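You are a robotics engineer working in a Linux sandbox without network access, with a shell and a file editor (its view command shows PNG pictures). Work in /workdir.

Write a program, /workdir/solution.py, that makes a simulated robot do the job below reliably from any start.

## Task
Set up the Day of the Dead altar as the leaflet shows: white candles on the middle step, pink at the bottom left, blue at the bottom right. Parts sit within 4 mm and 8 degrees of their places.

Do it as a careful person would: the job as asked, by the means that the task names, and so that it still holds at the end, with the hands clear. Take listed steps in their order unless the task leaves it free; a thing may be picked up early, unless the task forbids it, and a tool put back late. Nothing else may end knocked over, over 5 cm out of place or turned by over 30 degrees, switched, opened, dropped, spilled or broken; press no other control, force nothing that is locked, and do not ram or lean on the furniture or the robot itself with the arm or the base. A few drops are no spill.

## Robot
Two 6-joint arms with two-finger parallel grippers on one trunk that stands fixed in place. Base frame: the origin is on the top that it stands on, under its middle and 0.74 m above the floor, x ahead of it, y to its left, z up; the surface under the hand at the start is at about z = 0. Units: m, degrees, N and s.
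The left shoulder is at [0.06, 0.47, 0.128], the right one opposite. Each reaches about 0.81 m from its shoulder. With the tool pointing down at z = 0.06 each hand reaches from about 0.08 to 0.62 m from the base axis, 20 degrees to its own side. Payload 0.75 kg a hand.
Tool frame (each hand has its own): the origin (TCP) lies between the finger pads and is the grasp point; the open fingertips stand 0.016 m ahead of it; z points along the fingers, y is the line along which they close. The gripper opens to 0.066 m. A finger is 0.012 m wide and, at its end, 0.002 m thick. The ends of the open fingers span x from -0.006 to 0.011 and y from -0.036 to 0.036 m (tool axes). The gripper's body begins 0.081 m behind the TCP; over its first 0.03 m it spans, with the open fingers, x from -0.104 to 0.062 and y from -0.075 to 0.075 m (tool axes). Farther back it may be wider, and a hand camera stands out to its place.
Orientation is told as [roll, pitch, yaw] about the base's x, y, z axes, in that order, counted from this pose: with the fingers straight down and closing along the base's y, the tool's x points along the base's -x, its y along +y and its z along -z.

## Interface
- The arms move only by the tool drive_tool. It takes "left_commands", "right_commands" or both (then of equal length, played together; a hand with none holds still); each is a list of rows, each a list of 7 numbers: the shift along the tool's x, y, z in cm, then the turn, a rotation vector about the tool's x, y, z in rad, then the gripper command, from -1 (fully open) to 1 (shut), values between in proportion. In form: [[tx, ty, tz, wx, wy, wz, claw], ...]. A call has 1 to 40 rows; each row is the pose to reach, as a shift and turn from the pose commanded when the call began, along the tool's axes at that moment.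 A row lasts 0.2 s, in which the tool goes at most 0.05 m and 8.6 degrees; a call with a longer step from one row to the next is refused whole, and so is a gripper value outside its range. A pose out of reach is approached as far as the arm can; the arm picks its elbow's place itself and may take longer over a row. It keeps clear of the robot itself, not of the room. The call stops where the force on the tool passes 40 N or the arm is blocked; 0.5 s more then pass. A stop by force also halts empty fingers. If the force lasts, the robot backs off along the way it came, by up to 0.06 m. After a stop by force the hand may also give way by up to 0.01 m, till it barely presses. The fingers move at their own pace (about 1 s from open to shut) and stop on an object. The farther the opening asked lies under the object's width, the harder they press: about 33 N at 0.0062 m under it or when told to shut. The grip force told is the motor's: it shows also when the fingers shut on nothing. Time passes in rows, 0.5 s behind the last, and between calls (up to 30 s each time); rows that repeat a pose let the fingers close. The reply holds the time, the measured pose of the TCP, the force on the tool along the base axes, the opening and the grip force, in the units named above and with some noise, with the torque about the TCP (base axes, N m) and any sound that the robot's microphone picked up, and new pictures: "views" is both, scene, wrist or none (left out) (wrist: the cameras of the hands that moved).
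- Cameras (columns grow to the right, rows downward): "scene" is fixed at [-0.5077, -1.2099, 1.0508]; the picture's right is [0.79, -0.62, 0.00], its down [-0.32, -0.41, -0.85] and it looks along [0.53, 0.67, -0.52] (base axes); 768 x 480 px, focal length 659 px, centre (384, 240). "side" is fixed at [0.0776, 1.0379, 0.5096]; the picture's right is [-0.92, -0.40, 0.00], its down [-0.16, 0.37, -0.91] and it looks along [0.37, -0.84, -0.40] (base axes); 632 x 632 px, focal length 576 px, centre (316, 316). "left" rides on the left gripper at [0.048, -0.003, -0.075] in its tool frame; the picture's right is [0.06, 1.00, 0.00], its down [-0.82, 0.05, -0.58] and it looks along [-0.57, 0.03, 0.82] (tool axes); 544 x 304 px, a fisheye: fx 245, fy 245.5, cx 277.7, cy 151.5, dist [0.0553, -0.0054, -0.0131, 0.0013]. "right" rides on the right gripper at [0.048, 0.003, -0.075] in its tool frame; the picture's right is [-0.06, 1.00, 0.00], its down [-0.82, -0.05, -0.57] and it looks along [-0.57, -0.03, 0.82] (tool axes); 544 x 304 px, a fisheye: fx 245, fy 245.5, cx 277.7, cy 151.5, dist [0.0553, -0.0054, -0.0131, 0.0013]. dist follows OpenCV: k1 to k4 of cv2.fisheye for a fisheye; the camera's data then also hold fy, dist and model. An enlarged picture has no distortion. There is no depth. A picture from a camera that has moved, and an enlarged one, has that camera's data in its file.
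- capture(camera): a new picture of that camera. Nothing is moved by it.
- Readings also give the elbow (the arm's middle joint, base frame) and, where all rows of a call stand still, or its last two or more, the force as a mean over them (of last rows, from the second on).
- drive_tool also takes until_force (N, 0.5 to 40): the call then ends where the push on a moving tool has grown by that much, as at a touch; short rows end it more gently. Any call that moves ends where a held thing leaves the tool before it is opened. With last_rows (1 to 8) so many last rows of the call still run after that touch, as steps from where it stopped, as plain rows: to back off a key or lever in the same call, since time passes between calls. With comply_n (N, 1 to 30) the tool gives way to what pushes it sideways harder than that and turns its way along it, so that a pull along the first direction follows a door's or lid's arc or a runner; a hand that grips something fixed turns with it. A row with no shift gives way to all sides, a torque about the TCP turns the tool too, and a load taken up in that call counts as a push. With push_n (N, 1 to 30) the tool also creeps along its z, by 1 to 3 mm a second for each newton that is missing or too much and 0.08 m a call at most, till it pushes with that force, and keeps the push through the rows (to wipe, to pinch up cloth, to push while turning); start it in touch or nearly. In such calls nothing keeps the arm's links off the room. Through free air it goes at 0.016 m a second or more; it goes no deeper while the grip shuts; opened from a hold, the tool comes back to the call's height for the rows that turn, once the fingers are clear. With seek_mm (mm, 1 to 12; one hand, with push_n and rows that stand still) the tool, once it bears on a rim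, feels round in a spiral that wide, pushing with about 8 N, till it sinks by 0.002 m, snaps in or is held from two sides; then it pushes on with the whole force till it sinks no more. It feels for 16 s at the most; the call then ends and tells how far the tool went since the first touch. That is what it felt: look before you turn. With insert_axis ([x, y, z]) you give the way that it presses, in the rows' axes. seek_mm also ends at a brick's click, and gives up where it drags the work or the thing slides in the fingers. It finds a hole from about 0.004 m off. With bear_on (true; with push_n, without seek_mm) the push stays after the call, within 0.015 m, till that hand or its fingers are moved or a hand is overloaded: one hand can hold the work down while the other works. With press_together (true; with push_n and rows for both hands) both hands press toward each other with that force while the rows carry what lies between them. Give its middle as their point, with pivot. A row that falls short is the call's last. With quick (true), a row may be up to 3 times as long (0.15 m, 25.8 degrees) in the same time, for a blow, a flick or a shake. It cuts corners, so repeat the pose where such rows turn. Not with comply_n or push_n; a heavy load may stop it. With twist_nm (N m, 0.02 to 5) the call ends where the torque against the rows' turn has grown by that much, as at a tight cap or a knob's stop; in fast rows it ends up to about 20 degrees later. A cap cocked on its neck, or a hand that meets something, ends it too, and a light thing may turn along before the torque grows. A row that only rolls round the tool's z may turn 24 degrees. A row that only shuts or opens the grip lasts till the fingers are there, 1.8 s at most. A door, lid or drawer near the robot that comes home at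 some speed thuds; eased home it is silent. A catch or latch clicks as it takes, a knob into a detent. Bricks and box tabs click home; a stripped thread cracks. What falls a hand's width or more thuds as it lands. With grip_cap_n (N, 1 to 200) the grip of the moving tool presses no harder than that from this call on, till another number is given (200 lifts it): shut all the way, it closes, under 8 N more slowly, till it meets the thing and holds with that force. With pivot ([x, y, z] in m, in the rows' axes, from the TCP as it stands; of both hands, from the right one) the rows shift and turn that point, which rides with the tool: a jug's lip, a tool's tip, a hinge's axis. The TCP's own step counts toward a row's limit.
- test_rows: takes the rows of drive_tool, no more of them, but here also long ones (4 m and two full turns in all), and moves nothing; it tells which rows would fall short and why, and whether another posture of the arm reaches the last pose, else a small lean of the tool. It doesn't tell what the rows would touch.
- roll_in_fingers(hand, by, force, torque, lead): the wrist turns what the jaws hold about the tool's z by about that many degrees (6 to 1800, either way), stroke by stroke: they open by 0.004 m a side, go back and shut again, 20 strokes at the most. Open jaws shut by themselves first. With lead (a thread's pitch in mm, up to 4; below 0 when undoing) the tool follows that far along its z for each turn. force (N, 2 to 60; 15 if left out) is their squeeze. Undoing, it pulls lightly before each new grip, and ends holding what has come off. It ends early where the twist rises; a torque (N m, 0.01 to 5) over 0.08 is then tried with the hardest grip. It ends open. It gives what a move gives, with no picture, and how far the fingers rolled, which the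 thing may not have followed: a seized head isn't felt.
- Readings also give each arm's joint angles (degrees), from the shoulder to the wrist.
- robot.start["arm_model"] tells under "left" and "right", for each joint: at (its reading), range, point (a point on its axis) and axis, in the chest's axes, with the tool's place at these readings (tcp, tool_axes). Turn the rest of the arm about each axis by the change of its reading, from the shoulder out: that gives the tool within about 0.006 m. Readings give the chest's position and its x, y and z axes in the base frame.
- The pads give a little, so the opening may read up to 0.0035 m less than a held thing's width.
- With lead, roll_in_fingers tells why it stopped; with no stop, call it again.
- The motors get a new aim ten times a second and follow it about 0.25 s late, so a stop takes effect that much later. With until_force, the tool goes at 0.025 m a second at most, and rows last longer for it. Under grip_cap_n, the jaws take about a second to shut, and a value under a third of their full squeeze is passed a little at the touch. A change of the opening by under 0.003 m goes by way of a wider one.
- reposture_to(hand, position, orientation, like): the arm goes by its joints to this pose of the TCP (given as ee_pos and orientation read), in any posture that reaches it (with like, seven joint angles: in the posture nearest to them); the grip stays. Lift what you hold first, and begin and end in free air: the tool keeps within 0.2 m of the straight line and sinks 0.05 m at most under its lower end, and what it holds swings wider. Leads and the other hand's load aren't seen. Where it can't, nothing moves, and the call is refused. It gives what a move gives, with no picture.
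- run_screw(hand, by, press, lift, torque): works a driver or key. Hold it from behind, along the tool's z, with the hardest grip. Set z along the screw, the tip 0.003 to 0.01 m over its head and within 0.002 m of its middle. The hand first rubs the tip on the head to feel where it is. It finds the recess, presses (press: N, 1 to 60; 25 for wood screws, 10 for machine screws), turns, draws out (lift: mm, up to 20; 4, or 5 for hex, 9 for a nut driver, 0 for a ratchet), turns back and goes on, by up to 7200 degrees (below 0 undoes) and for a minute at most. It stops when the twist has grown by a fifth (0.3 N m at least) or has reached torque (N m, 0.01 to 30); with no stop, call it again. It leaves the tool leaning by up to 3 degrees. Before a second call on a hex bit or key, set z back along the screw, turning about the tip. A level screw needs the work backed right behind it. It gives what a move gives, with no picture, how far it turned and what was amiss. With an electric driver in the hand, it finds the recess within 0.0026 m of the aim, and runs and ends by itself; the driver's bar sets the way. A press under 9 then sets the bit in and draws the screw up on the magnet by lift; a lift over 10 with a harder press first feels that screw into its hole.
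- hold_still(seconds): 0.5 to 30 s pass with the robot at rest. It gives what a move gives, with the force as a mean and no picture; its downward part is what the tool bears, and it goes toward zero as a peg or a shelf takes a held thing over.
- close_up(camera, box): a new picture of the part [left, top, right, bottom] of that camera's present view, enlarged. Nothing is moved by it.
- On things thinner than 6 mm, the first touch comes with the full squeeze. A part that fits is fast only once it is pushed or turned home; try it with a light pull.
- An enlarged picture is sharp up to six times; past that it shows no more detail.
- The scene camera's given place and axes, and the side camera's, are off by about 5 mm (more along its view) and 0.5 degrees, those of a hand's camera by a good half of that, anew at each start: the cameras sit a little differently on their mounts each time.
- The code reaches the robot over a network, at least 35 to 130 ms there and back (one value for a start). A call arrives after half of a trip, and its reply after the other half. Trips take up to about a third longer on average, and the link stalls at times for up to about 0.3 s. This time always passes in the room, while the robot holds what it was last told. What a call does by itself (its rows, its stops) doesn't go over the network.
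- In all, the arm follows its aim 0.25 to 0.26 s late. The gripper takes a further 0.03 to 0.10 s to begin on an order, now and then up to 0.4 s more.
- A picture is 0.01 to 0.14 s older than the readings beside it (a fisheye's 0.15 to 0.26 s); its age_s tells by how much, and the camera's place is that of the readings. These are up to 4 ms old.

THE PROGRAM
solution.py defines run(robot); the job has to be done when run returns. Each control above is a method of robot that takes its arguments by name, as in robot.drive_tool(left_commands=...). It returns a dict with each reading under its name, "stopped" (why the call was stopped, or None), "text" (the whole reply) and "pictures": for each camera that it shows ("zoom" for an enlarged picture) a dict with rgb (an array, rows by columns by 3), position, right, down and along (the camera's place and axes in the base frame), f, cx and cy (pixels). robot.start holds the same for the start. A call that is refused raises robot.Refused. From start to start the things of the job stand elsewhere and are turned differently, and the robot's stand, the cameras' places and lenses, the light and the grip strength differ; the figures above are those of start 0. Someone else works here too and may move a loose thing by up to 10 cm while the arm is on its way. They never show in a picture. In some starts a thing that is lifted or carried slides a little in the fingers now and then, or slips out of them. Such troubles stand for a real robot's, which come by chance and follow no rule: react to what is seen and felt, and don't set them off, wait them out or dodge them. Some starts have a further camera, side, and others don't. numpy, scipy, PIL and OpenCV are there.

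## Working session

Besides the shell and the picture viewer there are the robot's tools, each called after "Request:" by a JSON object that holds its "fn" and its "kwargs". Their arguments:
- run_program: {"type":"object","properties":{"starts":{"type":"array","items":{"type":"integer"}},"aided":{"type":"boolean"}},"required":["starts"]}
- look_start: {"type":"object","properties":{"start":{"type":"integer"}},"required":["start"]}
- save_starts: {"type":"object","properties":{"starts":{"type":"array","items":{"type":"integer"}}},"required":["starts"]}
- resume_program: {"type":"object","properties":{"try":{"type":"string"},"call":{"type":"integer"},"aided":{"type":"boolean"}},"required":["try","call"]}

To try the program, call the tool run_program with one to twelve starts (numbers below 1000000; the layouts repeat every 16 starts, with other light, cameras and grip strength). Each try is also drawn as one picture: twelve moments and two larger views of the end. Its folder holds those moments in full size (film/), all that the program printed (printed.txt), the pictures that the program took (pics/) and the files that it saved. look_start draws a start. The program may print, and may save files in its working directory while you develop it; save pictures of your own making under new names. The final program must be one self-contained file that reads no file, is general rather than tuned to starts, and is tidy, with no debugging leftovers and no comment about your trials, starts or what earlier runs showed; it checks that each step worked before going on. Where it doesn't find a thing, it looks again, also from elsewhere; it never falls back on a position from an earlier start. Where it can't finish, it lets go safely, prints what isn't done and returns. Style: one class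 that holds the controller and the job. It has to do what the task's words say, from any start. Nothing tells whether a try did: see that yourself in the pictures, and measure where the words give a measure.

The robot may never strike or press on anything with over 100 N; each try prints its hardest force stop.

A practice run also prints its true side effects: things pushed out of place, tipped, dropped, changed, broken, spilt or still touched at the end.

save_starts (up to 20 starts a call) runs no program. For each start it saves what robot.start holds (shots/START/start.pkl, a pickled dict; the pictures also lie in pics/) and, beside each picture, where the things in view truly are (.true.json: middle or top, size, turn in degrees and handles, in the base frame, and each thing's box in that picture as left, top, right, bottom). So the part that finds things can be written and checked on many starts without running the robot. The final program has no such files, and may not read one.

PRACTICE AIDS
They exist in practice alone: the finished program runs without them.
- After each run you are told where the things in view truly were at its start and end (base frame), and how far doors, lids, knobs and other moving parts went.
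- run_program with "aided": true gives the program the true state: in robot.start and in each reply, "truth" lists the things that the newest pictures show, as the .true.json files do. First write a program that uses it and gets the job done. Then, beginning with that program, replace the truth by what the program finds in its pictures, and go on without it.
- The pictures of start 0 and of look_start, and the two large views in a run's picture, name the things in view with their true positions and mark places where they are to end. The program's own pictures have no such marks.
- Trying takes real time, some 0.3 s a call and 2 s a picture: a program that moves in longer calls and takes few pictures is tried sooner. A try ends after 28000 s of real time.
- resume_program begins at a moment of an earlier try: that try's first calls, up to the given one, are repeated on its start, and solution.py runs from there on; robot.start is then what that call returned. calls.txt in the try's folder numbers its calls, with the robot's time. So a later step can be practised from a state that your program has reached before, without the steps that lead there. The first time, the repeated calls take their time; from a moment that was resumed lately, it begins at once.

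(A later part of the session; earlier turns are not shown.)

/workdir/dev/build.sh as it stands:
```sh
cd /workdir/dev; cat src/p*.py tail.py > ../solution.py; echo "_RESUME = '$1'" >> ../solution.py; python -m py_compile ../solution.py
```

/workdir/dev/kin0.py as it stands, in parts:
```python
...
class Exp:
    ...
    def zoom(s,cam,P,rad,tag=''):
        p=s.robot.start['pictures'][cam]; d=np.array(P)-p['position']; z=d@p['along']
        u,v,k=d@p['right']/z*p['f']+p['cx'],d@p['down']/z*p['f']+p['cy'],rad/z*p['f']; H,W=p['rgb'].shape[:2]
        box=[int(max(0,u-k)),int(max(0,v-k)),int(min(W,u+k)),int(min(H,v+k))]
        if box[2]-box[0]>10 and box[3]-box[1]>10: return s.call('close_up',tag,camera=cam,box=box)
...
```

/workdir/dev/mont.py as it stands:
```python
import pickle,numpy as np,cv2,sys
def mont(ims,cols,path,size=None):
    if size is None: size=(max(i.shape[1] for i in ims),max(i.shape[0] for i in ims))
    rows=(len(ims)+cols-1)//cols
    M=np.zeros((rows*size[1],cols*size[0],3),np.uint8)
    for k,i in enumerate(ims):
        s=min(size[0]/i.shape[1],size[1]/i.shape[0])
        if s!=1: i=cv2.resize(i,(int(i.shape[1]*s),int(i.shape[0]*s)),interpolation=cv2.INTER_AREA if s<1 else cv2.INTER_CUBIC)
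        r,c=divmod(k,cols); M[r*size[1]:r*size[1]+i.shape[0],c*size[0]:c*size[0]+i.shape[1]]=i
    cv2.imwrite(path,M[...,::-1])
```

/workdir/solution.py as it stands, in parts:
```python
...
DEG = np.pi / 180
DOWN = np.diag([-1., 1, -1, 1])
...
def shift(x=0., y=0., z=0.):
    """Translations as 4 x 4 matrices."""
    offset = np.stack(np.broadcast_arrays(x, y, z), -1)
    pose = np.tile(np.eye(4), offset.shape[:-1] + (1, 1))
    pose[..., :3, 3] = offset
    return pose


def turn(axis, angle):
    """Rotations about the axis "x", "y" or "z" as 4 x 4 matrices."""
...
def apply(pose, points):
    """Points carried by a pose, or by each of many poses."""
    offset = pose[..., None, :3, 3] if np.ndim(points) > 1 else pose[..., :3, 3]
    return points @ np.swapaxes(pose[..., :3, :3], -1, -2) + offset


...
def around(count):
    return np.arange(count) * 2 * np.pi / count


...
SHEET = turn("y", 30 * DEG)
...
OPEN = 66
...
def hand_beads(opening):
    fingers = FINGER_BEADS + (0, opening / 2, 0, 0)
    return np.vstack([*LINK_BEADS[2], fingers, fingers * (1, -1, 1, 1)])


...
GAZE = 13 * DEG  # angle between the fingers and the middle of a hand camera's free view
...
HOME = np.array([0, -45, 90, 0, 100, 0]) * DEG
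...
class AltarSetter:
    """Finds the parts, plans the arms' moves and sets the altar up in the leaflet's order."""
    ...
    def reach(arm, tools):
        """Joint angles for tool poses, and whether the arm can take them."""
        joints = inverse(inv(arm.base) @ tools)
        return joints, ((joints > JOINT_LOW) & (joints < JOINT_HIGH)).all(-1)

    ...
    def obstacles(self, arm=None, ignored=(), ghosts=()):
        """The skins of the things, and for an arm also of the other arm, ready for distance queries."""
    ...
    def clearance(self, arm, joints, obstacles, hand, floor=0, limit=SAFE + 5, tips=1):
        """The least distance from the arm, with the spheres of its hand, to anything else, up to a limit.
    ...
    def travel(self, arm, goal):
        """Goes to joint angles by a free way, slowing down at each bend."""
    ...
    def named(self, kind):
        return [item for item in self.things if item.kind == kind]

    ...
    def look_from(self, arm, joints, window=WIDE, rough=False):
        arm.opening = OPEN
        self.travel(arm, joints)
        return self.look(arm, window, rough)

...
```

```bash
cd /workdir/dev; cat src/p4_seeing.py; cat dv.py ed.py sn.py st.py
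```

```text
    # -------------------------------------------------------------- seeing

    def aim_view(self, view):
        """Sets a view's camera pose, and the robot that it may show, by what is known of the arms."""
        view.pose, view.robot, view.depths = self.cameras[view.camera].pose, self.stand(), {}
        for arm, (reading, width) in zip(self.arms, view.readings):
            links = self.links(arm, reading + arm.offsets, width)
            if arm.name == view.camera:
                view.pose = links.pop(2).pose @ arm.mount
            view.robot += links

    def picture(self, camera, window):
        """An enlarged view of a part of a camera's picture, given in shares of its size."""
        size = self.cameras[camera].lens["rgb"].shape[1::-1]
        shot = self.robot.close_up(camera=camera, box=np.multiply(window, size * 2).round().astype(int).tolist())
        return self.make_view(camera, shot["pictures"]["zoom"])

    def make_view(self, camera, shot):
        view = Record(camera=camera, rgb=cv2.GaussianBlur(np.asarray(shot["rgb"], "u1"), (0, 0), .6), focal=shot["f"],
                      centre=np.array([shot["cx"], shot["cy"]]) - .5,
                      readings=[(arm.reading, arm.width) for arm in self.arms])
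        view.n = getattr(self.robot, "n", 0)  #D
        self.aim_view(view)
        self.balance(view)
        return view

    def balance(self, view):
        """Finds what white looks like in a view, from the altar and the table top."""
        pixels = lattice(view, 14)
        logs, directions = log_colour(sample(view.rgb, pixels)).reshape(-1, 3), rays(view, pixels.reshape(-1, 2))
        eye, camera = view.pose[:3, 3], self.cameras[view.camera]
        depth = cast(self.things + view.robot, eye, directions)[0]
        spots = floor_spots(view, directions)
        if self.altar is None:
            logs = logs[np.isinf(depth) & (np.abs(spots[:, :2] - MIDDLE) < 260).all(1)]
            logs = logs[logs.sum(1).argsort()]
            camera.white = np.median(logs[-len(logs) // 6:], 0)
        else:
            table = np.isinf(depth) & self.on_table(spots, 20)
            treads = np.isfinite(depth) & (cast([self.altar], eye, directions)[0] == depth)
            treads[treads] = np.isin((eye[2] + directions[treads, 2] * depth[treads]).round(1), np.array(STEPS)[:, 2])
            whites = np.vstack([logs[table] - PALETTE[0][1:4] @ inv(TONES), logs[treads]])
            if len(whites) > 40:
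                camera.white = np.median(whites @ TONES, 0) @ inv(TONES)
        view.white = camera.white.astype("f4")

    def register(self, view, rough=False):
        """Corrects a view's pose by the altar in it, and learns from that where its camera and arm truly are."""
        altar, others = thing("altar", self.altar.pose), self.others(self.altar)
        if len(outline(view, altar, others)[0]) < 40:
            return False
        if rough:
            altar.pose = search([view], altar, scatter(altar, 96, 8, range(-12, 13, 3)), 7)
            fit([view], altar, others, (30, 30, 30, 8, 8, 8), (14, 9, 6))
        if self.floor:
            quality, covariance = fit([view], altar, others, (12, 12, 12, 2, 2, 2), (4, 2, 1), view.pose)
        else:
            quality, covariance = fit([view], altar, others, (1.5, 1.5, 1.5, .3, .3, .3), (2.5, 1), view.pose)
        self.log("   register", view.camera, quality, untwist(inv(view.pose) @ self.altar.pose @ inv(altar.pose) @ view.pose) / [1, 1, 1, DEG, DEG, DEG])  #D
        if not quality > .55:
            return False
        seen = inv(view.pose) @ altar.pose
        for arm, (reading, _) in zip(self.arms, view.readings):
            if arm.name == view.camera:
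                arm.sightings.append((reading, seen, np.linalg.cholesky(inv(covariance + np.diag(ARM_SCATTER ** 2))).T))
                self.calibrate(arm)
                self.aim_view(view)
        self.cameras[view.camera].pose = view.pose = self.altar.pose @ inv(seen)
        return True

    def calibrate(self, arm):
        """Fits an arm's joint offsets, its base and its camera's mount to all its sightings of the altar."""
        readings, seen, weights = map(np.array, zip(*arm.sightings))

        def misfit(scaled):
            errors = scaled * ARM_DOUBT
            arm.offsets, arm.base = errors[:6], arm.shoulder @ twist(errors[6:12])
            arm.mount = arm.given_mount @ twist(errors[12:])
            misses = untwist(seen @ inv(self.altar.pose) @ arm.base @ forward(readings + arm.offsets) @ arm.mount)
            return np.r_[dot(weights, misses[:, None]).ravel(), scaled]

        arm.errors = least_squares(misfit, arm.errors, loss="soft_l1", f_scale=2, max_nfev=30).x
        misfit(arm.errors)

    def recentre(self):
        """Moves the altar so that the calibrated shoulders lie where they belong."""
        left, right = (arm.base[:2, 3] for arm in self.arms)
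        drift = shift(*(left + right) / 2) @ turn("z", np.arctan2(*(left - right) * (-1, 1))) @ shift(-60)
        self.altar.pose = inv(drift) @ self.altar.pose
        for arm in self.arms:
            self.calibrate(arm)

    def others(self, *items):
        return [other for other in self.things if not any(other is item for item in items)]

    def find_table(self):
        """Finds the table top's outline from the views taken so far."""
        places = area((-400, -1000), (1100, 1000), 8)
        top = votes(self.views, self.things, np.dstack([places, np.zeros(places.shape[:2])]), TABLE) > .5
        top = cv2.morphologyEx(np.uint8(top), cv2.MORPH_OPEN, np.ones((5, 5))) > 0
        centre, size, angle = cv2.minAreaRect(places[top].astype("f4"))
        self.table = Record(pose=shift(*centre) @ turn("z", angle * DEG), half=np.divide(size, 2))

    def on_table(self, points, margin):
        return (np.abs(apply(inv(self.table.pose), points)[..., :2]) < self.table.half - margin).all(-1)

    def find_leaflet(self):
        """Finds the leaflet's stand by its outline against the table."""
        views = []
        for view in self.views:
            directions = rays(view, lattice(view, 8).reshape(-1, 2))
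            depth = depth_map(view, self.things)
            bare = self.on_table(floor_spots(view, directions), 20).reshape(depth.shape) & (depth > 9000)
            bare = cv2.resize(cv2.erode(np.uint8(bare), None), view.rgb.shape[1::-1])
            views.append(Record(**{**vars(view), "rgb": view.rgb * bare[..., None]}))
        poses = []
        for y in (-420, 0, 420):
            item = thing("leaflet", shift(560, y))
            for reach, step, yaws in ((240, 15, range(-16, 17, 4)), (16, 4, range(-3, 4))):
                item.pose = search(self.best_views(views, item, 7), item, scatter(item, reach, step, yaws), step)
            poses.append(item.pose)
        return self.confirm("leaflet", 1, self.views, poses)

    def supports(self):
        return [item for item in self.things if item.kind in ("altar", "block", "rack")]

    @staticmethod
    def leeway(item, reach):
        """By how much a resting thing may differ from its supposed pose."""
        return (reach, reach, 1.5, .5, .5, 10) if item.pose[2, 2] > .99 else (reach, reach, 10, 12, 12, 12)

    def guesses(self, kind, count, views, low, high, rests):
        """Poses in a part of the table at which the views' colours suggest a thing of a kind."""
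        form = SHAPES[kind]
        step = np.clip(form.radius / 25, 3.5, 8)
        places = area(low, high, step)
        heights = ground(self.supports(), places)
        alike = [item for item in self.things if item.shape.pieces[-1].colour == form.pieces[-1].colour]
        taken = ground(alike + self.named("leaflet") + self.stand()[1:], places) > heights
        poses = []
        for rest in rests:
            standing = abs(rest[2, 2]) > .99
            turns = 1 if standing and kind in ROUND else int(np.pi * form.radius / step)
            scores, yaws = sweep(views, form, rest, self.things, places, heights, around(turns))
            scores[taken | ~self.on_table(np.dstack([places, heights]), 0)] = 0
            if standing:
                scores[cv2.morphologyEx(heights, cv2.MORPH_GRADIENT, np.ones((5, 5))) > 5] = 0
            for _ in range(count):
                best = np.unravel_index(scores.argmax(), scores.shape)
                if scores[best] > .13:
                    poses.append(shift(*places[best], heights[best]) @ turn("z", yaws[best]) @ rest)
                scores[norm(places - places[best], axis=2) < max(30, form.radius * .7)] = 0
        return poses

    def confirm(self, kind, count, views, poses):
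        """Fits a kind of thing from each of the poses, and adds those that the views bear out best, count at most."""
        tried, found = [], []
        for pose in poses:
            item = thing(kind, pose)
            chosen = self.best_views(views, item)
            if abs(pose[2, 2]) < .99:
                for size in (1, .5):
                    item.pose = search(chosen, item, self.jiggle(item, np.multiply((7, 7, 10, 15, 15, 15), size)), 5 * size)
            elif kind in ("block", "rack"):
                item.pose = search(chosen, item, scatter(item, 36, 4, range(-12, 13, 3)), 4)
            item.quality = fit(chosen, item, self.things, self.leeway(item, 10), (10, 6, 3, 1.5))[0]
            tried.append(item)
        self.info = sorted([np.nan_to_num(item.quality) for item in tried])[::-1]  #D
        self.log("  seek", kind, count, np.array(self.info))  #D
        for item in sorted((item for item in tried if item.quality > .35), key=lambda item: -item.quality):
            if len(found) < count and all(norm(middle(item) - middle(other)) > 25 for other in found):
                found.append(item)
        self.things += found
        return found

    def jiggle(self, item, spread, count=1500):
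        """Random poses near a thing's own."""
        steps = self.random.normal(size=(count, 6)) * spread * np.repeat([1, DEG], 3)
        pivot = shift(*middle(item))
        return pivot @ twist(steps * np.linspace(0, 1.3, count)[:, None]) @ inv(pivot) @ item.pose

    def named(self, kind):
        return [item for item in self.things if item.kind == kind]

    def seek(self, kind, count, views, low=(-130, -700), high=(800, 780), fallen=False):
        """Looks for things of a kind in a part of the table: as they are laid out, or in any way they may lie."""
        holder, holes = HOLES.get(family(kind), (None, ()))
        poses = [item.pose @ turn("z", yaw) @ shift(*hole, 6) for item in self.named(holder) for hole in holes
                 for yaw in (0, np.pi)]
        rests = [np.eye(4)] * (holder is None and kind != "marigold")
        rests += [lying(SHAPES[kind])] if kind == "marigold" or fallen and kind in TOPPLING else []
        return self.confirm(kind, count, views, poses + self.guesses(kind, 2 * count + 3, views, low, high, rests))

    def best_views(self, views, item, count=5):
        """The views that show most of a thing."""
        points, worth = apply(item.pose, item.shape.skin[::len(item.shape.skin) // 40]), []
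        for view in views:
            pixels, ahead = project(view, points)
            distance = norm(points - view.pose[:3, 3], axis=1)
            nearest = sample(depth_map(view, self.others(item)), (pixels[None] - 3.5) / 8)[0]
            worth.append(((framed(view, pixels) & (ahead > 15) & (nearest > distance - 5)) / distance).sum())
        return [views[index] for index in np.argsort(worth)[-count:] if worth[index]]

import glob,time,sys,os
os.environ.setdefault('OMP_NUM_THREADS','1'); os.environ.setdefault('OPENBLAS_NUM_THREADS','1')
_src=''.join(open(f).read() for f in sorted(glob.glob('/workdir/dev/src/p*.py')))
_fn='/tmp/cur%d.py'%os.getpid(); open(_fn,'w').write(_src)
exec(compile(_src,_fn,'exec'))
import pickle
import lg
from mont import mont
np.set_printoptions(precision=2,suppress=True,linewidth=220)
cv2.setNumThreads(1)
TRUTH=pickle.load(open('/workdir/dev/truth.pkl','rb'))
def draw(view,things,only=None,z=1):
    im=cv2.resize(view.rgb,None,fx=z,fy=z,interpolation=cv2.INTER_CUBIC)
    for t in only or things:
        for u in (outline(view,t,[o for o in things if o is not t])[1]+.5)*z: im[int(u[1]),int(u[0])]=(255,0,0) if t.kind not in('vase','plate') else (255,255,0)
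    return im
def frames_of(s):
    L=lg.load(s); A=AltarSetter(Record(start=L[0][2])); out=[]
    for n,kw,r in L[1:]:
        if 'left_ee_pos' in r: last=r
        if n in('close_up','capture'): out.append((kw['camera'],list(r['pictures'].values())[0],last))
    return A,out
def cal(s):
    pose,arms,cams,V=pickle.load(open(f'/tmp/cal{s}.pkl','rb'))
    A=AltarSetter(Record(start=pickle.load(open(f'/workdir/shots/{int(s)%16}/start.pkl','rb'))))
    for a,b in zip(A.arms,arms): vars(a).update(vars(b))
    for k in cams: vars(A.cameras[k]).update(vars(cams[k]))
    A.altar=thing('altar',pose); A.things=[A.altar]
    for v in V.values(): A.aim_view(v); A.balance(v)
    A.views=[V[i] for i in sorted(V)]
    return A
NM={'wooden cross':'cross','clay candlestick':'candlestick','altar candle':'candle','bud vase':'vase','paper marigold':'marigold','cane arch':'arch','vine ring':'ring','gourd bowl':'bowl','clay saucer':'plate'}
def world(s):
    A=cal(s); A.find_table(); A.things+=[thing(k,p) for k,p in pickle.load(open(f'/tmp/things{s}.pkl','rb'))[1:]]
    return A
def label(v,things,robot,A,D):
    px=lattice(v,4); d=rays(v,px.reshape(-1,2)); e=v.pose[:3,3]; lab=np.where(A.on_table(floor_spots(v,d),20),0,999); dep=np.full(len(d),np.inf); names={0:('table',0)}
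    for i,t in enumerate(things+robot):
        z,c=cast([t],e,d); m=z<dep; dep[m]=z[m]; lab[m]=(i+1)*20+c[m]
        if t.kind not in('link','finger','mast','pedestal'):
            for k in set(c[m]): names[(i+1)*20+k]=(t.kind,int(k))
    lab=lab.reshape(px.shape[:2]).astype('f4'); ok=cv2.morphologyEx(lab,cv2.MORPH_GRADIENT,cv2.getStructuringElement(cv2.MORPH_CROSS,(3,3)))==0
    T=(log_colour(sample(v.rgb,px))-v.white)@TONES
    for k,n in names.items():
        x=T[ok&(lab==k)]; D.setdefault(n,[]).append(x[np.random.permutation(len(x))[:150]])
def gmm(x,k):
    x=x[np.random.permutation(len(x))[:8000]]; o=np.array_split(x[x[:,0].argsort()],k); m=np.array([np.median(a,0) for a in o]); s=np.array([a.std(0) for a in o]); w=np.ones(k)/k
    for _ in range(40):
        d=(((x[:,None]-m)/s)**2).sum(2); p=w*(1+d/8)**-5.5/s.prod(1); r=p/(p.sum(1,keepdims=True)+.5); u=r*11/(8+d); w=r.sum(0)/r.sum()
        m=u.T@x/u.sum(0)[:,None]; s=np.sqrt((u[...,None]*(x[:,None]-m)**2).sum(0)/r.sum(0)[:,None])
    return ' | '.join('%.2f %s %s'%a for a in zip(w,m,s))
def show_colours(D):
    ims=[]
    for n,x in sorted(D.items(),key=lambda a:a[0][1]):
        x=np.vstack(x)
        if len(x)<30: continue
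        print(n,len(x),gmm(x,2)); im=np.full((200,400,3),255,'u1'); im[100]=200; im[:,100]=200; im[:,200]=0; im[:,300]=200; im[-1]=0; im[:,-1]=0
        c=np.clip(np.exp(x@inv(TONES)+5.4)-10,0,255)
        im[np.clip(100-x[:,2]*80,0,199).astype(int),np.clip(100+x[:,1]*100,0,199).astype(int)]=c
        im[np.clip(20-x[:,0]*60,0,199).astype(int),np.clip(300+(x[:,2] if n[1] in(1,2,5,6,7) else x[:,1])*100,200,399).astype(int)]=c
        cv2.putText(im,str(n),(2,12),0,.45,(0,0,0)); ims.append(im)
    mont(ims,4,'/tmp/a.png')
def crop(view,item,things,size=500,pad=1.15,box=None,over=True):
    px=project(view,apply(item.pose,item.shape.corners if box is None else box))[0]; c=(px.min(0)+px.max(0))/2; h=(px.max(0)-px.min(0)).max()/2*pad; z=size/2/h
    M=np.array([[z,0,size/2-z*c[0]],[0,z,size/2-z*c[1]]]); im=cv2.warpAffine(view.rgb,M,(size,size),flags=cv2.INTER_CUBIC)
    if over:
        for u in outline(view,item,[o for o in things if o is not item])[1]@M[:,:2].T+M[:,2]: cv2.circle(im,tuple(int(round(a)) for a in u),1,(255,0,255) if item.kind not in('vase','plate','pink candle') else (255,255,0),-1)
    return im
def true_things(s):
    out=[]
    for t in TRUTH[int(s)%16]:
        k=NM[t['name']]; out.append((k,np.array(t['centre'])*1000))
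    return out
def at(A,c,r=70,n=3,size=400):
    it=thing('x',shift(*c),shape(solid(ball(0,r),WHITE))); ims=[]
    for v in A.best_views(A.views,thing('x',shift(*c),SHAPES['vase']))[::-1][:n]:
        px=project(v,apply(it.pose,it.shape.corners))[0]; c0=(px.min(0)+px.max(0))/2; h=(px.max(0)-px.min(0)).max()/2; z=size/2/h
        M=np.array([[z,0,size/2-z*c0[0]],[0,z,size/2-z*c0[1]]]); im=cv2.warpAffine(v.rgb,M,(size,size),flags=cv2.INTER_CUBIC)
        for t in A.things:
            for u in outline(v,t,A.others(t))[1]@M[:,:2].T+M[:,2]: cv2.circle(im,tuple(int(round(a)) for a in u),1,(255,0,255),-1)
        ims.append(im)
    return ims+[np.zeros((size,size,3),'u1')]*(n-len(ims))
class _U(pickle.Unpickler):
    def persistent_load(self,k): return SHAPES[k]
def snaps(run):
    f=open(lg.path(run)+'/snap.pkl','rb'); S=[]
    while True:
        try: S.append(_U(f).load())
        except EOFError: return S
_logs={}
def revive(run,S):
    if run not in _logs: _logs.clear(); _logs[run]=lg.load(run,False)
    L=_logs[run]; A=AltarSetter(Record(start=pickle.load(open('/workdir/shots/0/start.pkl','rb'))))
    for a,b in zip(A.arms,S['arms']): vars(a).update(b)
    A.things,A.altar,A.table,A.floor=S['things'],S['altar'],S['table'],0
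    for v in S['views']:
        v.rgb=cv2.GaussianBlur(cv2.imdecode(list(L[v.n][2]['pictures'].values())[0]['rgb'],1),(0,0),.6); p=v.pose; A.aim_view(v); v.pose=p
    return A,S['views'],S['part']
def snap(run,n,k=-1): return revive(run,[S for S in snaps(run) if S['n']==n][k])
import re,glob
def sub(old,new,n=1):
    hit=[f for f in sorted(glob.glob('/workdir/dev/src/p*.py')) if old in open(f).read()]
    assert len(hit)==1,(hit,old); s=open(hit[0]).read(); assert n==0 or s.count(old)==n,(s.count(old),old)
    open(hit[0],'w').write(s.replace(old,new))
def put(text,name=None):
    """replace the function or method of that name (default: the first def in text) by text"""
    text=text.strip('\n'); name=name or re.search(r'def (\w+)',text).group(1)
    for f in sorted(glob.glob('/workdir/dev/src/p*.py')):
        L=open(f).read().split('\n')
        for i,l in enumerate(L):
            m=re.match(r'( {0,4})def %s\('%name,l)
            if m:
                j=i+1
                while j<len(L) and (not L[j].strip() or L[j].startswith(m.group(1)+' ')): j+=1
                while not L[j-1].strip(): j-=1
                while L[i-1].strip().startswith('@'): i-=1
                if not text: j+=1 if m.group(1) else 2
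                open(f,'w').write('\n'.join(L[:i]+(text.split('\n') if text else [])+L[j:])); return
    raise KeyError(name)
from dv import *
ims=[]
for a in sys.argv[1:]:
    run,n,*m=a.split(':'); A,V,p=snap(run,int(n))
    ims+=[draw(v,A.things) if m or p is None else crop(v,p,A.things,400,1.6) for v in V]
mont(ims,min(4,len(ims)),'/tmp/a.png',(440,440))
import sys,re,glob,numpy as np
np.set_printoptions(precision=1,suppress=True,linewidth=220)
D={}
for f in sorted(sum([glob.glob(f'/workdir/runs/{r}_start*/notes.txt') for r in sys.argv[1:]],[])):
    kind=None
    for l in open(f):
        m=re.match(r'\d+ \d+ move (?:\w+ )?(\w+) (left|right)',l)
        if m: kind=m.group(1); first=True
        m=re.match(r'\d+ \d+ +(before grasp|measure|placed|width|at grasp) (.*)',l)
        if m:
            x=[float(a) for a in re.findall(r'-?\d+\.?\d*|nan',m.group(2))]; k=m.group(1)
            if k=='measure': k+='' if first else '2'; first=False
            D.setdefault(kind,{}).setdefault(k,[]).append(x)
for kind,d in D.items():
    g=lambda k:np.array(d.get(k,[[0]*7])); q=lambda k:'%d/%d'%(np.nanmin(g(k)[:,0])*100,np.nanmedian(g(k)[:,0])*100)
    print(kind,len(g('width')),'q',q('before grasp'),q('measure'),q('placed'),'w',g('width')[:,0].min(),g('width')[:,0].max(),'pre',abs(g('before grasp')[:,1:4]).max(0),'inhand',abs(g('measure')[:,1:7]).max(0),'placed z',np.percentile(g('placed')[:,3],[0,50,100]),'xy/tilt',abs(g('placed')[:,[1,2,4,5]]).max(0))
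```

```bash
cd /workdir; ls; ls tries 2>/dev/null | tail -30; ls /tmp/*.pkl | head -50; df -h /workdir /tmp
```

```text
__pycache__
dev
pics
runs
shots
solution.py
start0
/tmp/cal16.pkl
/tmp/cal17.pkl
/tmp/cal18.pkl
/tmp/cal19.pkl
/tmp/cal20.pkl
/tmp/cal21.pkl
/tmp/cal22.pkl
/tmp/cal23.pkl
/tmp/cal24.pkl
/tmp/cal25.pkl
/tmp/cal26.pkl
/tmp/cal27.pkl
/tmp/cal28.pkl
/tmp/cal29.pkl
/tmp/cal30.pkl
/tmp/cal31.pkl
/tmp/col.pkl
/tmp/fit1.pkl
/tmp/fit2.pkl
/tmp/res.pkl
/tmp/things16.pkl
/tmp/things17.pkl
/tmp/things18.pkl
/tmp/things19.pkl
/tmp/things20.pkl
/tmp/things21.pkl
/tmp/things22.pkl
/tmp/things23.pkl
/tmp/things24.pkl
/tmp/things25.pkl
/tmp/things26.pkl
/tmp/things27.pkl
/tmp/things28.pkl
/tmp/things29.pkl
/tmp/things30.pkl
/tmp/things31.pkl
Filesystem      Size  Used Avail Use% Mounted on
/dev/vda        252G  3.3G   78G   4% /
/dev/vda        252G  3.3G   78G   4% /
```

```bash
cd /workdir; ls runs | tail -30; ls runs/010_start16; cat dev/lg.py; grep -v "register\|seek" runs/010_start16/notes.txt | cut -c1-200 | head -230
```

```text
003_start4
004_start1
005_start1
005_start4
006_start4
006_start9
007_start9
008_start16
008_start17
008_start18
008_start19
009_start20
009_start21
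009_start22
009_start23
009_start24
009_start25
009_start26
009_start27
009_start28
009_start29
009_start30
009_start31
010_start16
010_start17
010_start21
010_start23
011_start16
011_start17
012_start16
calls.txt
film
film.png
log.pkl
notes.txt
pics
printed.txt
snap.pkl
solution.py
state121.pkl
state144.pkl
state164.pkl
state189.pkl
state210.pkl
state231.pkl
state260.pkl
state282.pkl
state303.pkl
state320.pkl
state340.pkl
state359.pkl
state384.pkl
state402.pkl
state422.pkl
state59.pkl
state84.pkl
import pickle,cv2,glob,numpy as np
from mont import mont
def path(s):
    return s if '/' in str(s) else sorted(glob.glob(f'/workdir/runs/*_start{s}'))[-1] if '_' not in str(s) else '/workdir/runs/'+s.replace('_','_start')
def load(s,decode=True):
    L=[]; f=open(path(s)+'/log.pkl','rb')
    while True:
        try: e=pickle.load(f)
        except Exception: break
        if decode:
            for p in (e[2].get('pictures') or {}).values(): p['rgb']=cv2.imdecode(p['rgb'],1)
        L.append(e)
    return L
def pics(L): return [(i,kw['camera'],list(r['pictures'].values())[0]) for i,(n,kw,r) in enumerate(L) if n in('close_up','capture') and 'pictures' in r]
59 155 CHECKPOINT
59 155 back plate [  96.13 -121.02   12.09] -8.85 -9.21
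59 155 back bowl [ 212.61 -313.87   21.7 ] -6.54 -6.54
59 155 back vase [400.26 505.43  29.11] -6.54 -6.54
59 155 back vase [286.59 539.68  29.89] -6.46 -6.46
59 155 back ring [596.99 130.36   8.36] -14.30 -16.83
59 155 back marigold [664.02 -41.59  13.5 ] -inf -inf
59 155 back marigold [ 536.77 -379.47   11.99] -19.96 -19.96
59 155 back tamal [221.47 429.07  12.66] -7.42 -7.42
59 155 back candlestick [290.54 458.79  22.57] -6.46 -6.46
59 155 back candlestick [193.55 294.21  21.65] -6.47 -6.47
59 155 back candlestick [112.64 228.24  22.07] -6.41 -6.41
59 155 back candlestick [351.14 318.51  21.69] -6.33 -6.33
59 155 CHECKPOINT
59 155 move arch left -16.77 True [500.51 430.22 115.61] 41.41
62 191   before grasp 0.78 [0.39 1.33 0.56]
63 194   at grasp [-1.32  1.02  0.07 -0.33 -0.06  0.07]
64 196   width 9.60 11
68 206   measure 0.84 [ 0.6  -0.33 -0.85  0.76  0.27  0.17]
71 208   measure 0.81 [-0.29  0.12  0.05 -0.01  0.21 -0.07]
71 208    settle [ 0.18  0.28 -3.87  0.22  0.28 -3.54] [ 0.03 -0.12  0.87 -0.04 -0.66  0.12]
72 210    settle [-1.04 -0.03 -0.93 -1.37 -0.03 -0.67] [-0.03  0.13 -0.13 -0.02  0.22 -0.17]
73 212    settle [ 0.58 -0.67 -1.44  0.13 -0.68 -0.73] [-0.2   0.22 -0.17  0.36 -0.01 -0.27]
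74 215    settle [0.29 1.1  2.45 1.25 1.11 2.23] [ 0.26  0.08 -0.56 -0.34  0.48  0.44]
75 217    settle [-2.44  0.76 -4.28 -2.75  0.75 -3.28] [-0.05  0.04  0.47 -0.04  0.   -0.17]
76 219    settle [ 1.82 -1.95  4.84  1.87 -1.95  3.3 ] [-0.01  0.02 -0.6  -0.01  0.05 -0.02]
77 221    settle [ 0.14 -0.49 -1.87 -1.24 -0.5  -1.52] [-0.25 -0.13  0.51  0.46 -0.41 -0.54]
79 225   dipped -5.44 [[-0.62  0.98 17.27]
 [-0.3   0.97 19.86]]
80 228   lowered [[-1.3   0.75 -2.18]
 [ 0.61  0.75 -1.19]]
84 233   placed 0.49 [ 0.76  0.4  -6.79] [-0.82 -0.05]
84 233 CHECKPOINT
84 233 move cross right -22.02 False [ 460.2  -270.55   83.52] 0.00
88 252   before grasp 0.99 [ 0.66 -0.06 -0.7 ]
89 255   at grasp [ 0.73  0.01  2.13 -0.06  0.24  0.02]
90 257   width 11.00 12
98 288   measure 0.80 [ 0.48 -0.17 -2.36  0.91 -0.06  0.35]
99 290   at grasp [-1.87  2.03  0.34 -0.17 -0.44 -0.38]
100 292   width 14.90 16
108 319   measure 0.77 [ 0.18 -0.11 -0.8  -0.01 -0.72 -0.14]
111 321   measure 0.81 [-0.02 -0.    0.08  0.07  0.02 -0.04]
111 321    settle [-0.61  0.2  -2.22] [ 0.05  0.22 -0.29 -0.74  0.08  0.34]
112 324    settle [ 0.44  0.15 -0.1 ] [-0.02  0.11 -0.04  0.17  0.23 -0.31]
113 326    settle [-1.03  0.19 -0.16] [-0.09 -0.21  0.45  0.28 -0.12 -0.39]
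114 328    settle [ 1.2  -0.81  0.85] [ 0.07  0.15 -0.37 -0.04 -0.02  0.22]
115 330    settle [-0.12 -0.23 -0.43] [-0.03  0.07 -0.04 -0.01  0.02  0.  ]
116 332   dipped -6.18 [[-0.66  0.1  17.82]]
117 335   lowered [[-0.79 -0.28 -3.  ]]
121 340   placed 0.59 [ 0.16 -0.4  -0.41] [0.08 0.13]
121 340 CHECKPOINT
121 340 move vase left -16.95 True [286.59 539.68  29.89] 40.00
126 368   before grasp 0.99 [0.91 0.44 0.24]
127 372   at grasp [-1.94  0.74 -0.44 -0.13 -0.15 -0.2 ]
128 374   width 43.70 44
133 395   measure 0.76 [-0.76 -0.42  0.28  0.16 -0.26  0.19]
136 397   measure 0.71 [-0.04 -0.03  0.42 -0.02 -0.42  0.  ]
136 397    settle [-0.25  0.44 -2.88] [ 0.08  0.39 -0.27 -0.72  0.36  0.55]
137 400    settle [-1.74 -0.33 -1.3 ] [-0.22  0.    0.21  0.16  0.06 -0.39]
138 402    settle [ 0.57 -0.69  0.85] [-0.11 -0.    0.02  0.67 -0.11 -0.9 ]
139 404    settle [ 0.44  0.34 -0.01] [ 0.15 -0.03  0.02 -0.24 -0.16  0.22]
140 406   dipped -3.22 [[-0.3   0.38 -0.22]]
144 411   placed 0.91 [-0.12 -0.06 -0.24] [0.12 0.03]
144 411 CHECKPOINT
144 411 move vase left -19.75 True [400.26 505.43  29.11] 50.00
148 427   before grasp 0.88 [-0.12 -0.28 -0.14]
149 431   at grasp [ 2.34 -0.12 -0.05  0.02  0.17  0.05]
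150 433   width 43.90 44
155 455   measure 0.64 [-0.2   0.31  0.1  -0.42 -0.1   0.11]
158 457   measure 0.53 [ 0.1   0.06 -0.47 -0.18  1.07  0.24]
158 457    settle [-2.53 -0.62 -2.32] [ 0.08  0.39 -1.05 -1.96  0.76  1.57]
159 459    settle [ 0.42 -0.2  -2.08] [-0.02 -0.05  0.71  0.71 -0.66 -1.13]
160 461   dipped -2.70 [[-0.03 -0.37  0.3 ]]
164 466   placed 0.78 [-0.28 -1.25 -0.08] [0.51 0.23]
164 466 CHECKPOINT
164 466 move marigold right -34.44 True [ 536.77 -379.47   11.99] 70.00
168 484   before grasp 0.88 [0.21 0.7  0.15]
169 487   at grasp [-1.06 -0.66 -0.16  0.19 -0.22  0.07]
170 489   width 8.40 9
175 504   measure 0.45 [ 0.2   0.14 -3.85  0.26  2.28 -0.37]
178 507   measure 0.53 [-1.36 -0.04 -1.34 -0.02  2.35  0.05]
178 507    settle [-3.9  -2.06  2.48] [-0.08  0.15 -2.35  6.25  1.62 -5.82]
179 509    settle [-2.76  2.73 -4.05] [ 0.15  0.11  0.52 -0.38 -0.7   0.61]
180 511    settle [-0.68  1.18 -4.08] [-0.02  0.17  0.35 -0.19 -0.51  0.33]
181 513    settle [ 0.9  -1.98 -1.65] [-0.09 -0.39  1.12 -1.07 -0.31  0.88]
182 516    settle [-0.79  0.52  2.18] [ 0.1  -0.01 -0.36  0.28  0.27 -0.17]
183 518    settle [-0.12  0.49  1.24] [-0.03  0.08 -0.48  0.78 -0.03 -1.02]
184 520   dipped -7.00 [[ 0.44  0.47 45.  ]]
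185 524   lowered [[2.4  0.67 4.76]]
189 529   placed 0.52 [ 0.82 -0.11  2.61] [-0.61  0.04]
189 529 CHECKPOINT
189 529 TROUBLE no plan marigold
189 529 CHECKPOINT
189 529 move ring left -49.33 True [596.99 130.36   8.36] 30.00
194 558   before grasp 0.86 [ 0.08 -0.8   0.11]
195 561   at grasp [-1.08 -0.53  0.24 -0.05 -0.22  0.01]
196 563   width 12.00 12
202 591   measure 0.77 [-2.08 -0.15  0.    0.23 -2.36  0.91]
205 593   measure 0.72 [ 0.02  0.08  0.04 -0.02 -0.02  0.06]
205 593    settle [-0.05 -0.02 -1.84] [-0.01  0.22  0.    0.03 -0.06 -0.1 ]
206 595   dipped -1.53 [[-0.42  0.03  1.47]]
210 600   placed 0.87 [-0.97  0.67  1.84] [-0.12 -0.28]
210 600 CHECKPOINT
210 600 move bowl right -14.54 True [ 212.61 -313.87   21.7 ] 21.14
214 619   before grasp 0.88 [-0.01 -0.31 -0.45]
215 622   at grasp [ 0.64  0.97  0.55  0.33  0.14 -0.24]
216 624   width 3.60 6
220 635   measure 0.74 [-0.03  1.19  0.19 -3.19 -0.02  1.3 ]
223 638   measure 0.73 [-0.91 -0.27 -0.47 -0.06 -0.78 -0.41]
223 638    settle [ 0.4   0.95 -2.15] [-0.19 -0.01  0.47  0.55 -0.72 -0.6 ]
224 640    settle [-0.56 -1.49 -2.04] [ 0.15  0.26 -0.21 -0.45  0.53  0.42]
225 642    settle [-0.22  0.38  2.47] [ 0.06 -0.01 -0.43 -0.08  0.37  0.25]
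226 644   dipped -3.56 [[-0.03 -0.43  6.44]]
227 646   lowered [[1.16 1.84 2.92]]
231 651   placed 0.91 [ 1.91 -0.38  3.22] [-2.08  1.1 ]
231 651 CHECKPOINT
231 651 move candlestick left -12.97 True [351.14 318.51  21.69] 10.00
234 664   before grasp 0.98 [ 0.6  -0.15  0.26]
235 668   at grasp [ 0.88  0.31  0.69 -0.18  0.07 -0.12]
236 670   width 28.60 30
240 677   measure 0.64 [ 2.02 -0.25 -2.31  0.46 -4.95 -0.48]
243 680   measure 0.71 [-1.3   0.1   1.76 -0.41  2.28  0.06]
243 680    settle [-1.01  0.66 -2.67] [-0.66  1.47 -1.78  1.32  2.39 -1.32]
244 682    settle [-0.5   0.21  2.11] [ 0.4  -0.95  1.08 -0.9  -1.14  0.64]
245 684   dipped -0.99 [[-1.11  0.46  2.01]]
248 686   measure 0.57 [-0.06  0.01  0.05 -0.02  1.33  0.01]
248 686    settle [-1.52  0.01  1.09] [ 0.18 -0.05 -0.15 -0.64  0.52  0.51]
249 688    settle [0.94 1.34 1.7 ] [ 0.37 -0.83  0.97 -0.36 -1.09  0.49]
250 690    settle [-0.65 -0.37  0.15] [-0.09 -0.1   0.12  0.   -0.11 -0.19]
251 692   dipped -1.26 [[-1.21  0.23  1.74]]
254 694   measure 0.59 [ 0.01  0.04 -0.06 -0.08  0.08  0.02]
254 694    settle [-0.81  0.52 -0.39] [-0.08 -0.16  0.31  0.11 -0.18 -0.21]
255 696    settle [ 0.24  0.2  -0.64] [ 0.18  0.03  0.1  -0.29 -0.15  0.14]
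256 698   dipped -1.95 [[-0.61  0.42  1.05]]
260 704   placed 0.91 [0.6 1.  0.1] [-1.37 -0.86]
260 704 CHECKPOINT
260 704 move candlestick left -14.51 True [112.64 228.24  22.07] 20.00
263 715   before grasp 0.50 [-1.88 -1.19  0.12]
264 718   at grasp [1.2  0.29 0.53 0.12 0.19 0.16]
265 720   width 28.60 30
269 732   measure 0.66 [ 2.52 -0.22 -1.69 -0.24 -4.88  0.36]
272 734   measure 0.73 [ 0.05  0.04  0.12 -0.16 -0.72  0.07]
272 734    settle [ 0.49  0.26 -0.61] [-0.08 -0.59  1.26  0.34 -1.22 -0.24]
273 736   dipped -1.01 [[ 0.72 -0.36  1.99]]
276 738   measure 0.71 [-0.12 -0.07  0.31  0.12  0.16 -0.05]
276 738    settle [-0.63  0.49 -1.72] [ 0.03  0.44 -0.55 -0.13  0.66 -0.08]
277 741    settle [ 0.39 -0.62  1.  ] [-0.06 -0.24  0.3   0.16 -0.44 -0.02]
278 743   dipped -1.59 [[-1.05  0.11  1.41]]
282 748   placed 0.93 [-1.58 -0.12  0.55] [1.04 1.53]
282 748 CHECKPOINT
282 748 move candlestick left -12.79 True [290.54 458.79  22.57] 10.00
286 770   before grasp 0.96 [0.01 0.15 0.28]
287 774   at grasp [ 0.25 -0.34  1.28 -0.02  0.36 -0.1 ]
288 776   width 28.60 30
292 784   measure 0.84 [ 0.39  0.29  0.37 -1.06  2.03 -0.27]
295 786   measure 0.80 [ 0.06 -0.04  0.27 -0.65  4.28 -0.06]
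295 786    settle [-1.55  1.33 -0.93] [-0.33  2.94 -3.49  0.51  4.89 -0.63]
296 788    settle [-1.09  1.18 -1.23] [ 0.29 -0.66  1.15 -0.5  -1.17  0.39]
297 790    settle [ 0.38 -1.68  0.85] [-0.1  -0.1  -0.07 -0.06 -0.21 -0.  ]
298 793    settle [-0.44  0.34 -0.5 ] [-0.12 -0.02  0.14  0.16 -0.09 -0.02]
299 795   dipped -1.94 [[-1.39  1.48  1.06]]
303 800   placed 0.84 [-1.38  0.17 -2.1 ] [ 2.62 -1.51]
303 800 CHECKPOINT
303 800 move candlestick left -14.35 True [193.55 294.21  21.65] 10.00
306 807   before grasp 0.96 [ 0.71 -0.17  0.48]
307 810   at grasp [ 0.24 -0.48  0.8  -0.17  0.45 -0.03]
308 812   width 28.30 30
312 821   measure 0.80 [ 0.27 -0.04 -0.28 -0.18 -2.82 -0.07]
315 823   measure 0.78 [-0.13 -0.01  0.18 -0.03  0.13 -0.01]
315 823    settle [-0.25 -0.01 -0.  ] [-0.14  0.28 -0.55  0.3   0.5  -0.24]
316 825   dipped -1.73 [[-0.36  0.17  1.27]]
320 830   placed 0.95 [-0.97  0.09  0.11] [0.61 0.  ]
320 830 CHECKPOINT
320 830 move white candle right -18.67 True [ 358.86 -239.59   53.03] 50.00
324 846   before grasp 0.98 [-1.35  0.43  0.28]
325 849   at grasp [ 1.9   0.77  0.31  0.08 -0.02  0.08]
326 851   width 16.80 18
330 863   measure 0.71 [ 0.49 -0.24  1.64  0.22  0.29 -0.15]
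333 865   measure 0.76 [-0.2   0.16 -0.04  0.14 -0.18 -0.18]
333 865    settle [-0.41 -1.3  -5.99] [ 0.02  0.1   0.72 -0.14 -0.33 -0.07]
334 868    settle [-0.41  0.08  1.  ] [-0.02 -0.03 -0.15  0.22  0.18 -0.02]
335 870   dipped -6.02 [[-0.32 -1.15 15.98]]
336 872   lowered [[ 0.93  0.78 -0.08]]
340 877   placed 0.58 [1.04 0.54 0.97] [-0.    0.08]
340 877 CHECKPOINT
340 877 move white candle right -13.87 True [ 405.72 -327.64   53.07] 10.00
344 896   before grasp 0.95 [-0.15 -0.24  0.56]
345 900   at grasp [-0.6  -0.54  1.14  0.23  0.14  0.13]
346 902   width 16.80 18
350 914   measure 0.61 [-0.78 -0.19  0.74 -0.08  0.07  0.08]
353 916   measure 0.68 [ 0.34  0.02 -0.23  0.01 -0.16  0.04]
353 916    settle [-0.17 -0.49 -1.84] [ 0.01  0.19 -0.01 -0.06  0.11  0.18]
354 918   dipped -9.43 [[-0.82 -1.86 12.57]]
355 921   lowered [[0.98 0.26 0.93]]
359 926   placed 0.69 [ 0.59 -0.32  1.01] [0.33 0.88]
359 926 CHECKPOINT
359 926 move pink candle right -18.75 True [ 429.35 -372.1    52.9 ] 50.00
362 939   before grasp 0.97 [ 0.04 -0.   -0.58]
363 942   at grasp [ 1.97  0.46 -0.51  0.21  0.34  0.22]
364 944   width 16.80 18
369 959   measure 0.98 [-0.56 -0.12 -0.62  0.28  0.5  -0.07]
372 961   measure 0.97 [ 0.32  0.04 -0.02  0.01 -0.01  0.02]
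372 961    settle [ 1.62 -1.49 -2.79] [-0.1   0.26 -0.16 -0.12  0.36 -0.04]
373 963    settle [-0.77  0.99 -0.37] [ 0.02  0.1  -0.07  0.22 -0.18 -0.19]
374 966    settle [-1.09 -0.04  1.81] [ 0.02 -0.14 -0.12  0.29  0.24  0.01]
375 968    settle [-1.09 -0.1  -2.42] [ 0.12 -0.08  0.6  -0.28 -0.48  0.17]
376 970    settle [ 0.4  -1.42  1.72] [-0.08 -0.76  1.23 -0.17 -0.74  0.29]
377 972    settle [ 0.23 -0.6  -3.11] [ 0.05  0.55 -0.7  -0.12  0.74 -0.01]
378 974    settle [0.16 0.06 0.44] [-0.09 -0.23  0.44  0.18 -0.44  0.01]
379 976   dipped -6.77 [[ 0.89 -1.42 15.23]]
380 979   lowered [[1.36 0.3  1.1 ]]
384 984   placed 0.95 [0.74 0.52 0.79] [0.41 0.04]
384 984 CHECKPOINT
384 984 move blue candle right -12.67 True [ 382.37 -283.84   52.11] 0.00
387 998   before grasp 0.78 [ 0.09 -0.08  0.05]
388 1002   at grasp [ 0.18 -1.2   1.39  0.26 -0.08  0.13]
389 1004   width 16.60 18
393 1011   measure 0.90 [-0.5  -0.15 -0.32 -0.22  0.7   0.17]
396 1013   measure 0.88 [ 0.2  -0.13  0.12  0.21  0.31  0.06]
396 1013    settle [ 0.15 -0.46 -0.03] [ 0.17  0.22 -0.33 -0.4   0.44  0.29]
397 1016   dipped -6.91 [[-0.56 -1.54 15.09]]
398 1018   lowered [[0.05 1.48 0.17]]
402 1023   placed 0.99 [-0.66 -0.1   0.41] [0.44 0.92]
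402 1023 CHECKPOINT
402 1023 move plate right -22.78 True [  96.13 -121.02   12.09] 41.03
406 1043   before grasp 1.00 [ 0.1  -0.41 -0.79]
407 1046   at grasp [-0.49  1.26  0.98 -0.06  0.02  0.24]
408 1048   width 2.40 4
413 1068   measure 0.93 [ 0.61  0.26  0.07  0.02 -0.84  1.45]
416 1070   measure 0.99 [ 0.08  0.02 -0.28  0.16 -0.25 -0.09]
```

View /workdir/start0/pics/000_scene.png

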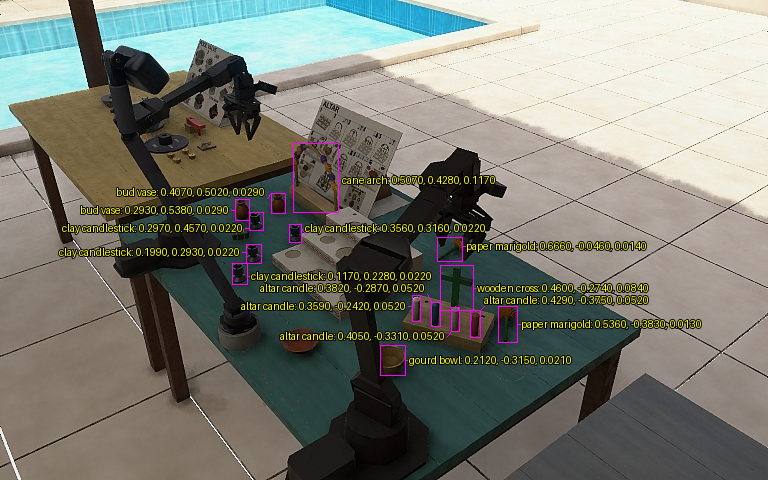

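```bash
cd /workdir; ls runs | head -8; for d in runs/001* runs/002* runs/003*; do echo $d; ls $d/pics | grep png | tr '\n' ' '; echo; done; ls pics | head -40; cat runs/001*/solution.py | head -40
```

```text
002_start1
003_start4
004_start1
005_start1
005_start4
006_start4
006_start9
007_start9
runs/001*

runs/002_start1
000_left.png 000_right.png 000_scene.png 000_side.png 001_zoom.png 002_zoom.png 003_zoom.png 004_zoom.png 005_zoom.png 006_zoom.png 007_zoom.png 008_zoom.png 009_zoom.png 010_zoom.png 
runs/003_start4
000_left.png 000_right.png 000_scene.png 000_side.png ls: cannot access 'runs/001*/pics': No such file or directory
cat: 'runs/001*/solution.py': No such file or directory
```

```bash
cd /workdir/dev; cat mont.py; python -c "
from mont import mont
import cv2,glob
ims=[cv2.imread(f)[...,::-1] for f in sorted(glob.glob('/workdir/runs/002_start1/pics/*zoom.png'))]
print([i.shape for i in ims])
mont(ims,4,'/tmp/a.png',(380,300))
"
```

```text
import pickle,numpy as np,cv2,sys
def mont(ims,cols,path,size=None):
    if size is None: size=(max(i.shape[1] for i in ims),max(i.shape[0] for i in ims))
    rows=(len(ims)+cols-1)//cols
    M=np.zeros((rows*size[1],cols*size[0],3),np.uint8)
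    for k,i in enumerate(ims):
        s=min(size[0]/i.shape[1],size[1]/i.shape[0])
        if s!=1: i=cv2.resize(i,(int(i.shape[1]*s),int(i.shape[0]*s)),interpolation=cv2.INTER_AREA if s<1 else cv2.INTER_CUBIC)
        r,c=divmod(k,cols); M[r*size[1]:r*size[1]+i.shape[0],c*size[0]:c*size[0]+i.shape[1]]=i
    cv2.imwrite(path,M[...,::-1])
[(480, 768, 3), (480, 768, 3), (480, 768, 3), (480, 768, 3), (480, 768, 3), (480, 768, 3), (480, 768, 3), (480, 768, 3), (480, 768, 3), (480, 768, 3)]
```

View /tmp/a.png

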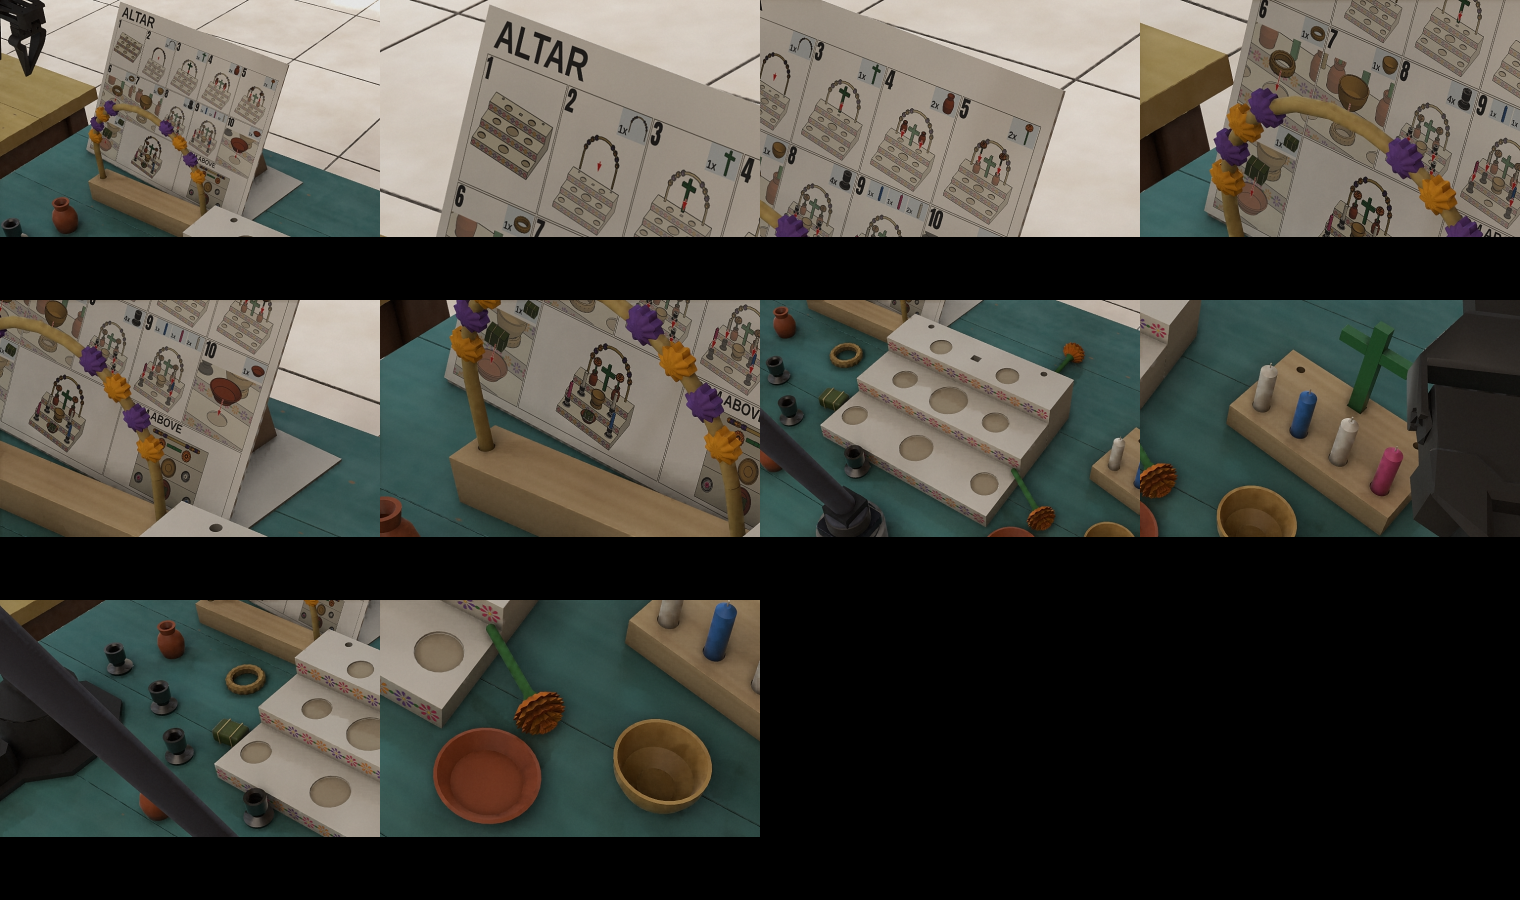

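```bash
cd /workdir/dev; sed -n 80,90p ../runs/010_start16/calls.txt | cut -c1-150; cat > x3.py <<'EOF'

def _go(self):
    arm = self.arms[0]; L = self.named("leaflet")[0]
    self.travel(self.arms[1], HOME)
    for y, z in ((-130, 62), (160, 62), (20, 62)):
        p = apply(L.pose @ SHEET, np.array([-2., y, z]))
        best = None
        for d in (220, 260, 300):
            for up in (0, 10, 20):
              for roll in around(8):
                s = shift(*p) @ shift(*-L.pose[:3, 3]) @ L.pose @ turn("y", (-60 + up) * DEG) @ turn("z", roll) @ DOWN @ shift(z=-d)
                j, ok = self.reach(arm, s @ turn("y", GAZE) @ shift(*-arm.mount[:3, 3]))
                if best is None and ok and self.clearance(arm, j[None], self.obstacles(arm), hand_beads(OPEN))[0] > 25: best = j
        self.look_from(arm, best, (.38, .1, .64, .4))
AltarSetter.carry_on = _go
EOF
sh build.sh /workdir/runs/010_start16/state84.pkl; cat x3.py >> ../solution.py
```

```text
80 227.9 s drive_tool
81 229.8 s drive_tool
82 233.0 s drive_tool
83 233.1 s close_up
84 233.2 s close_up
85 239.8 s drive_tool
86 248.5 s drive_tool
87 252.0 s drive_tool
88 252.1 s close_up
89 255.3 s drive_tool
90 257.2 s drive_tool
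```

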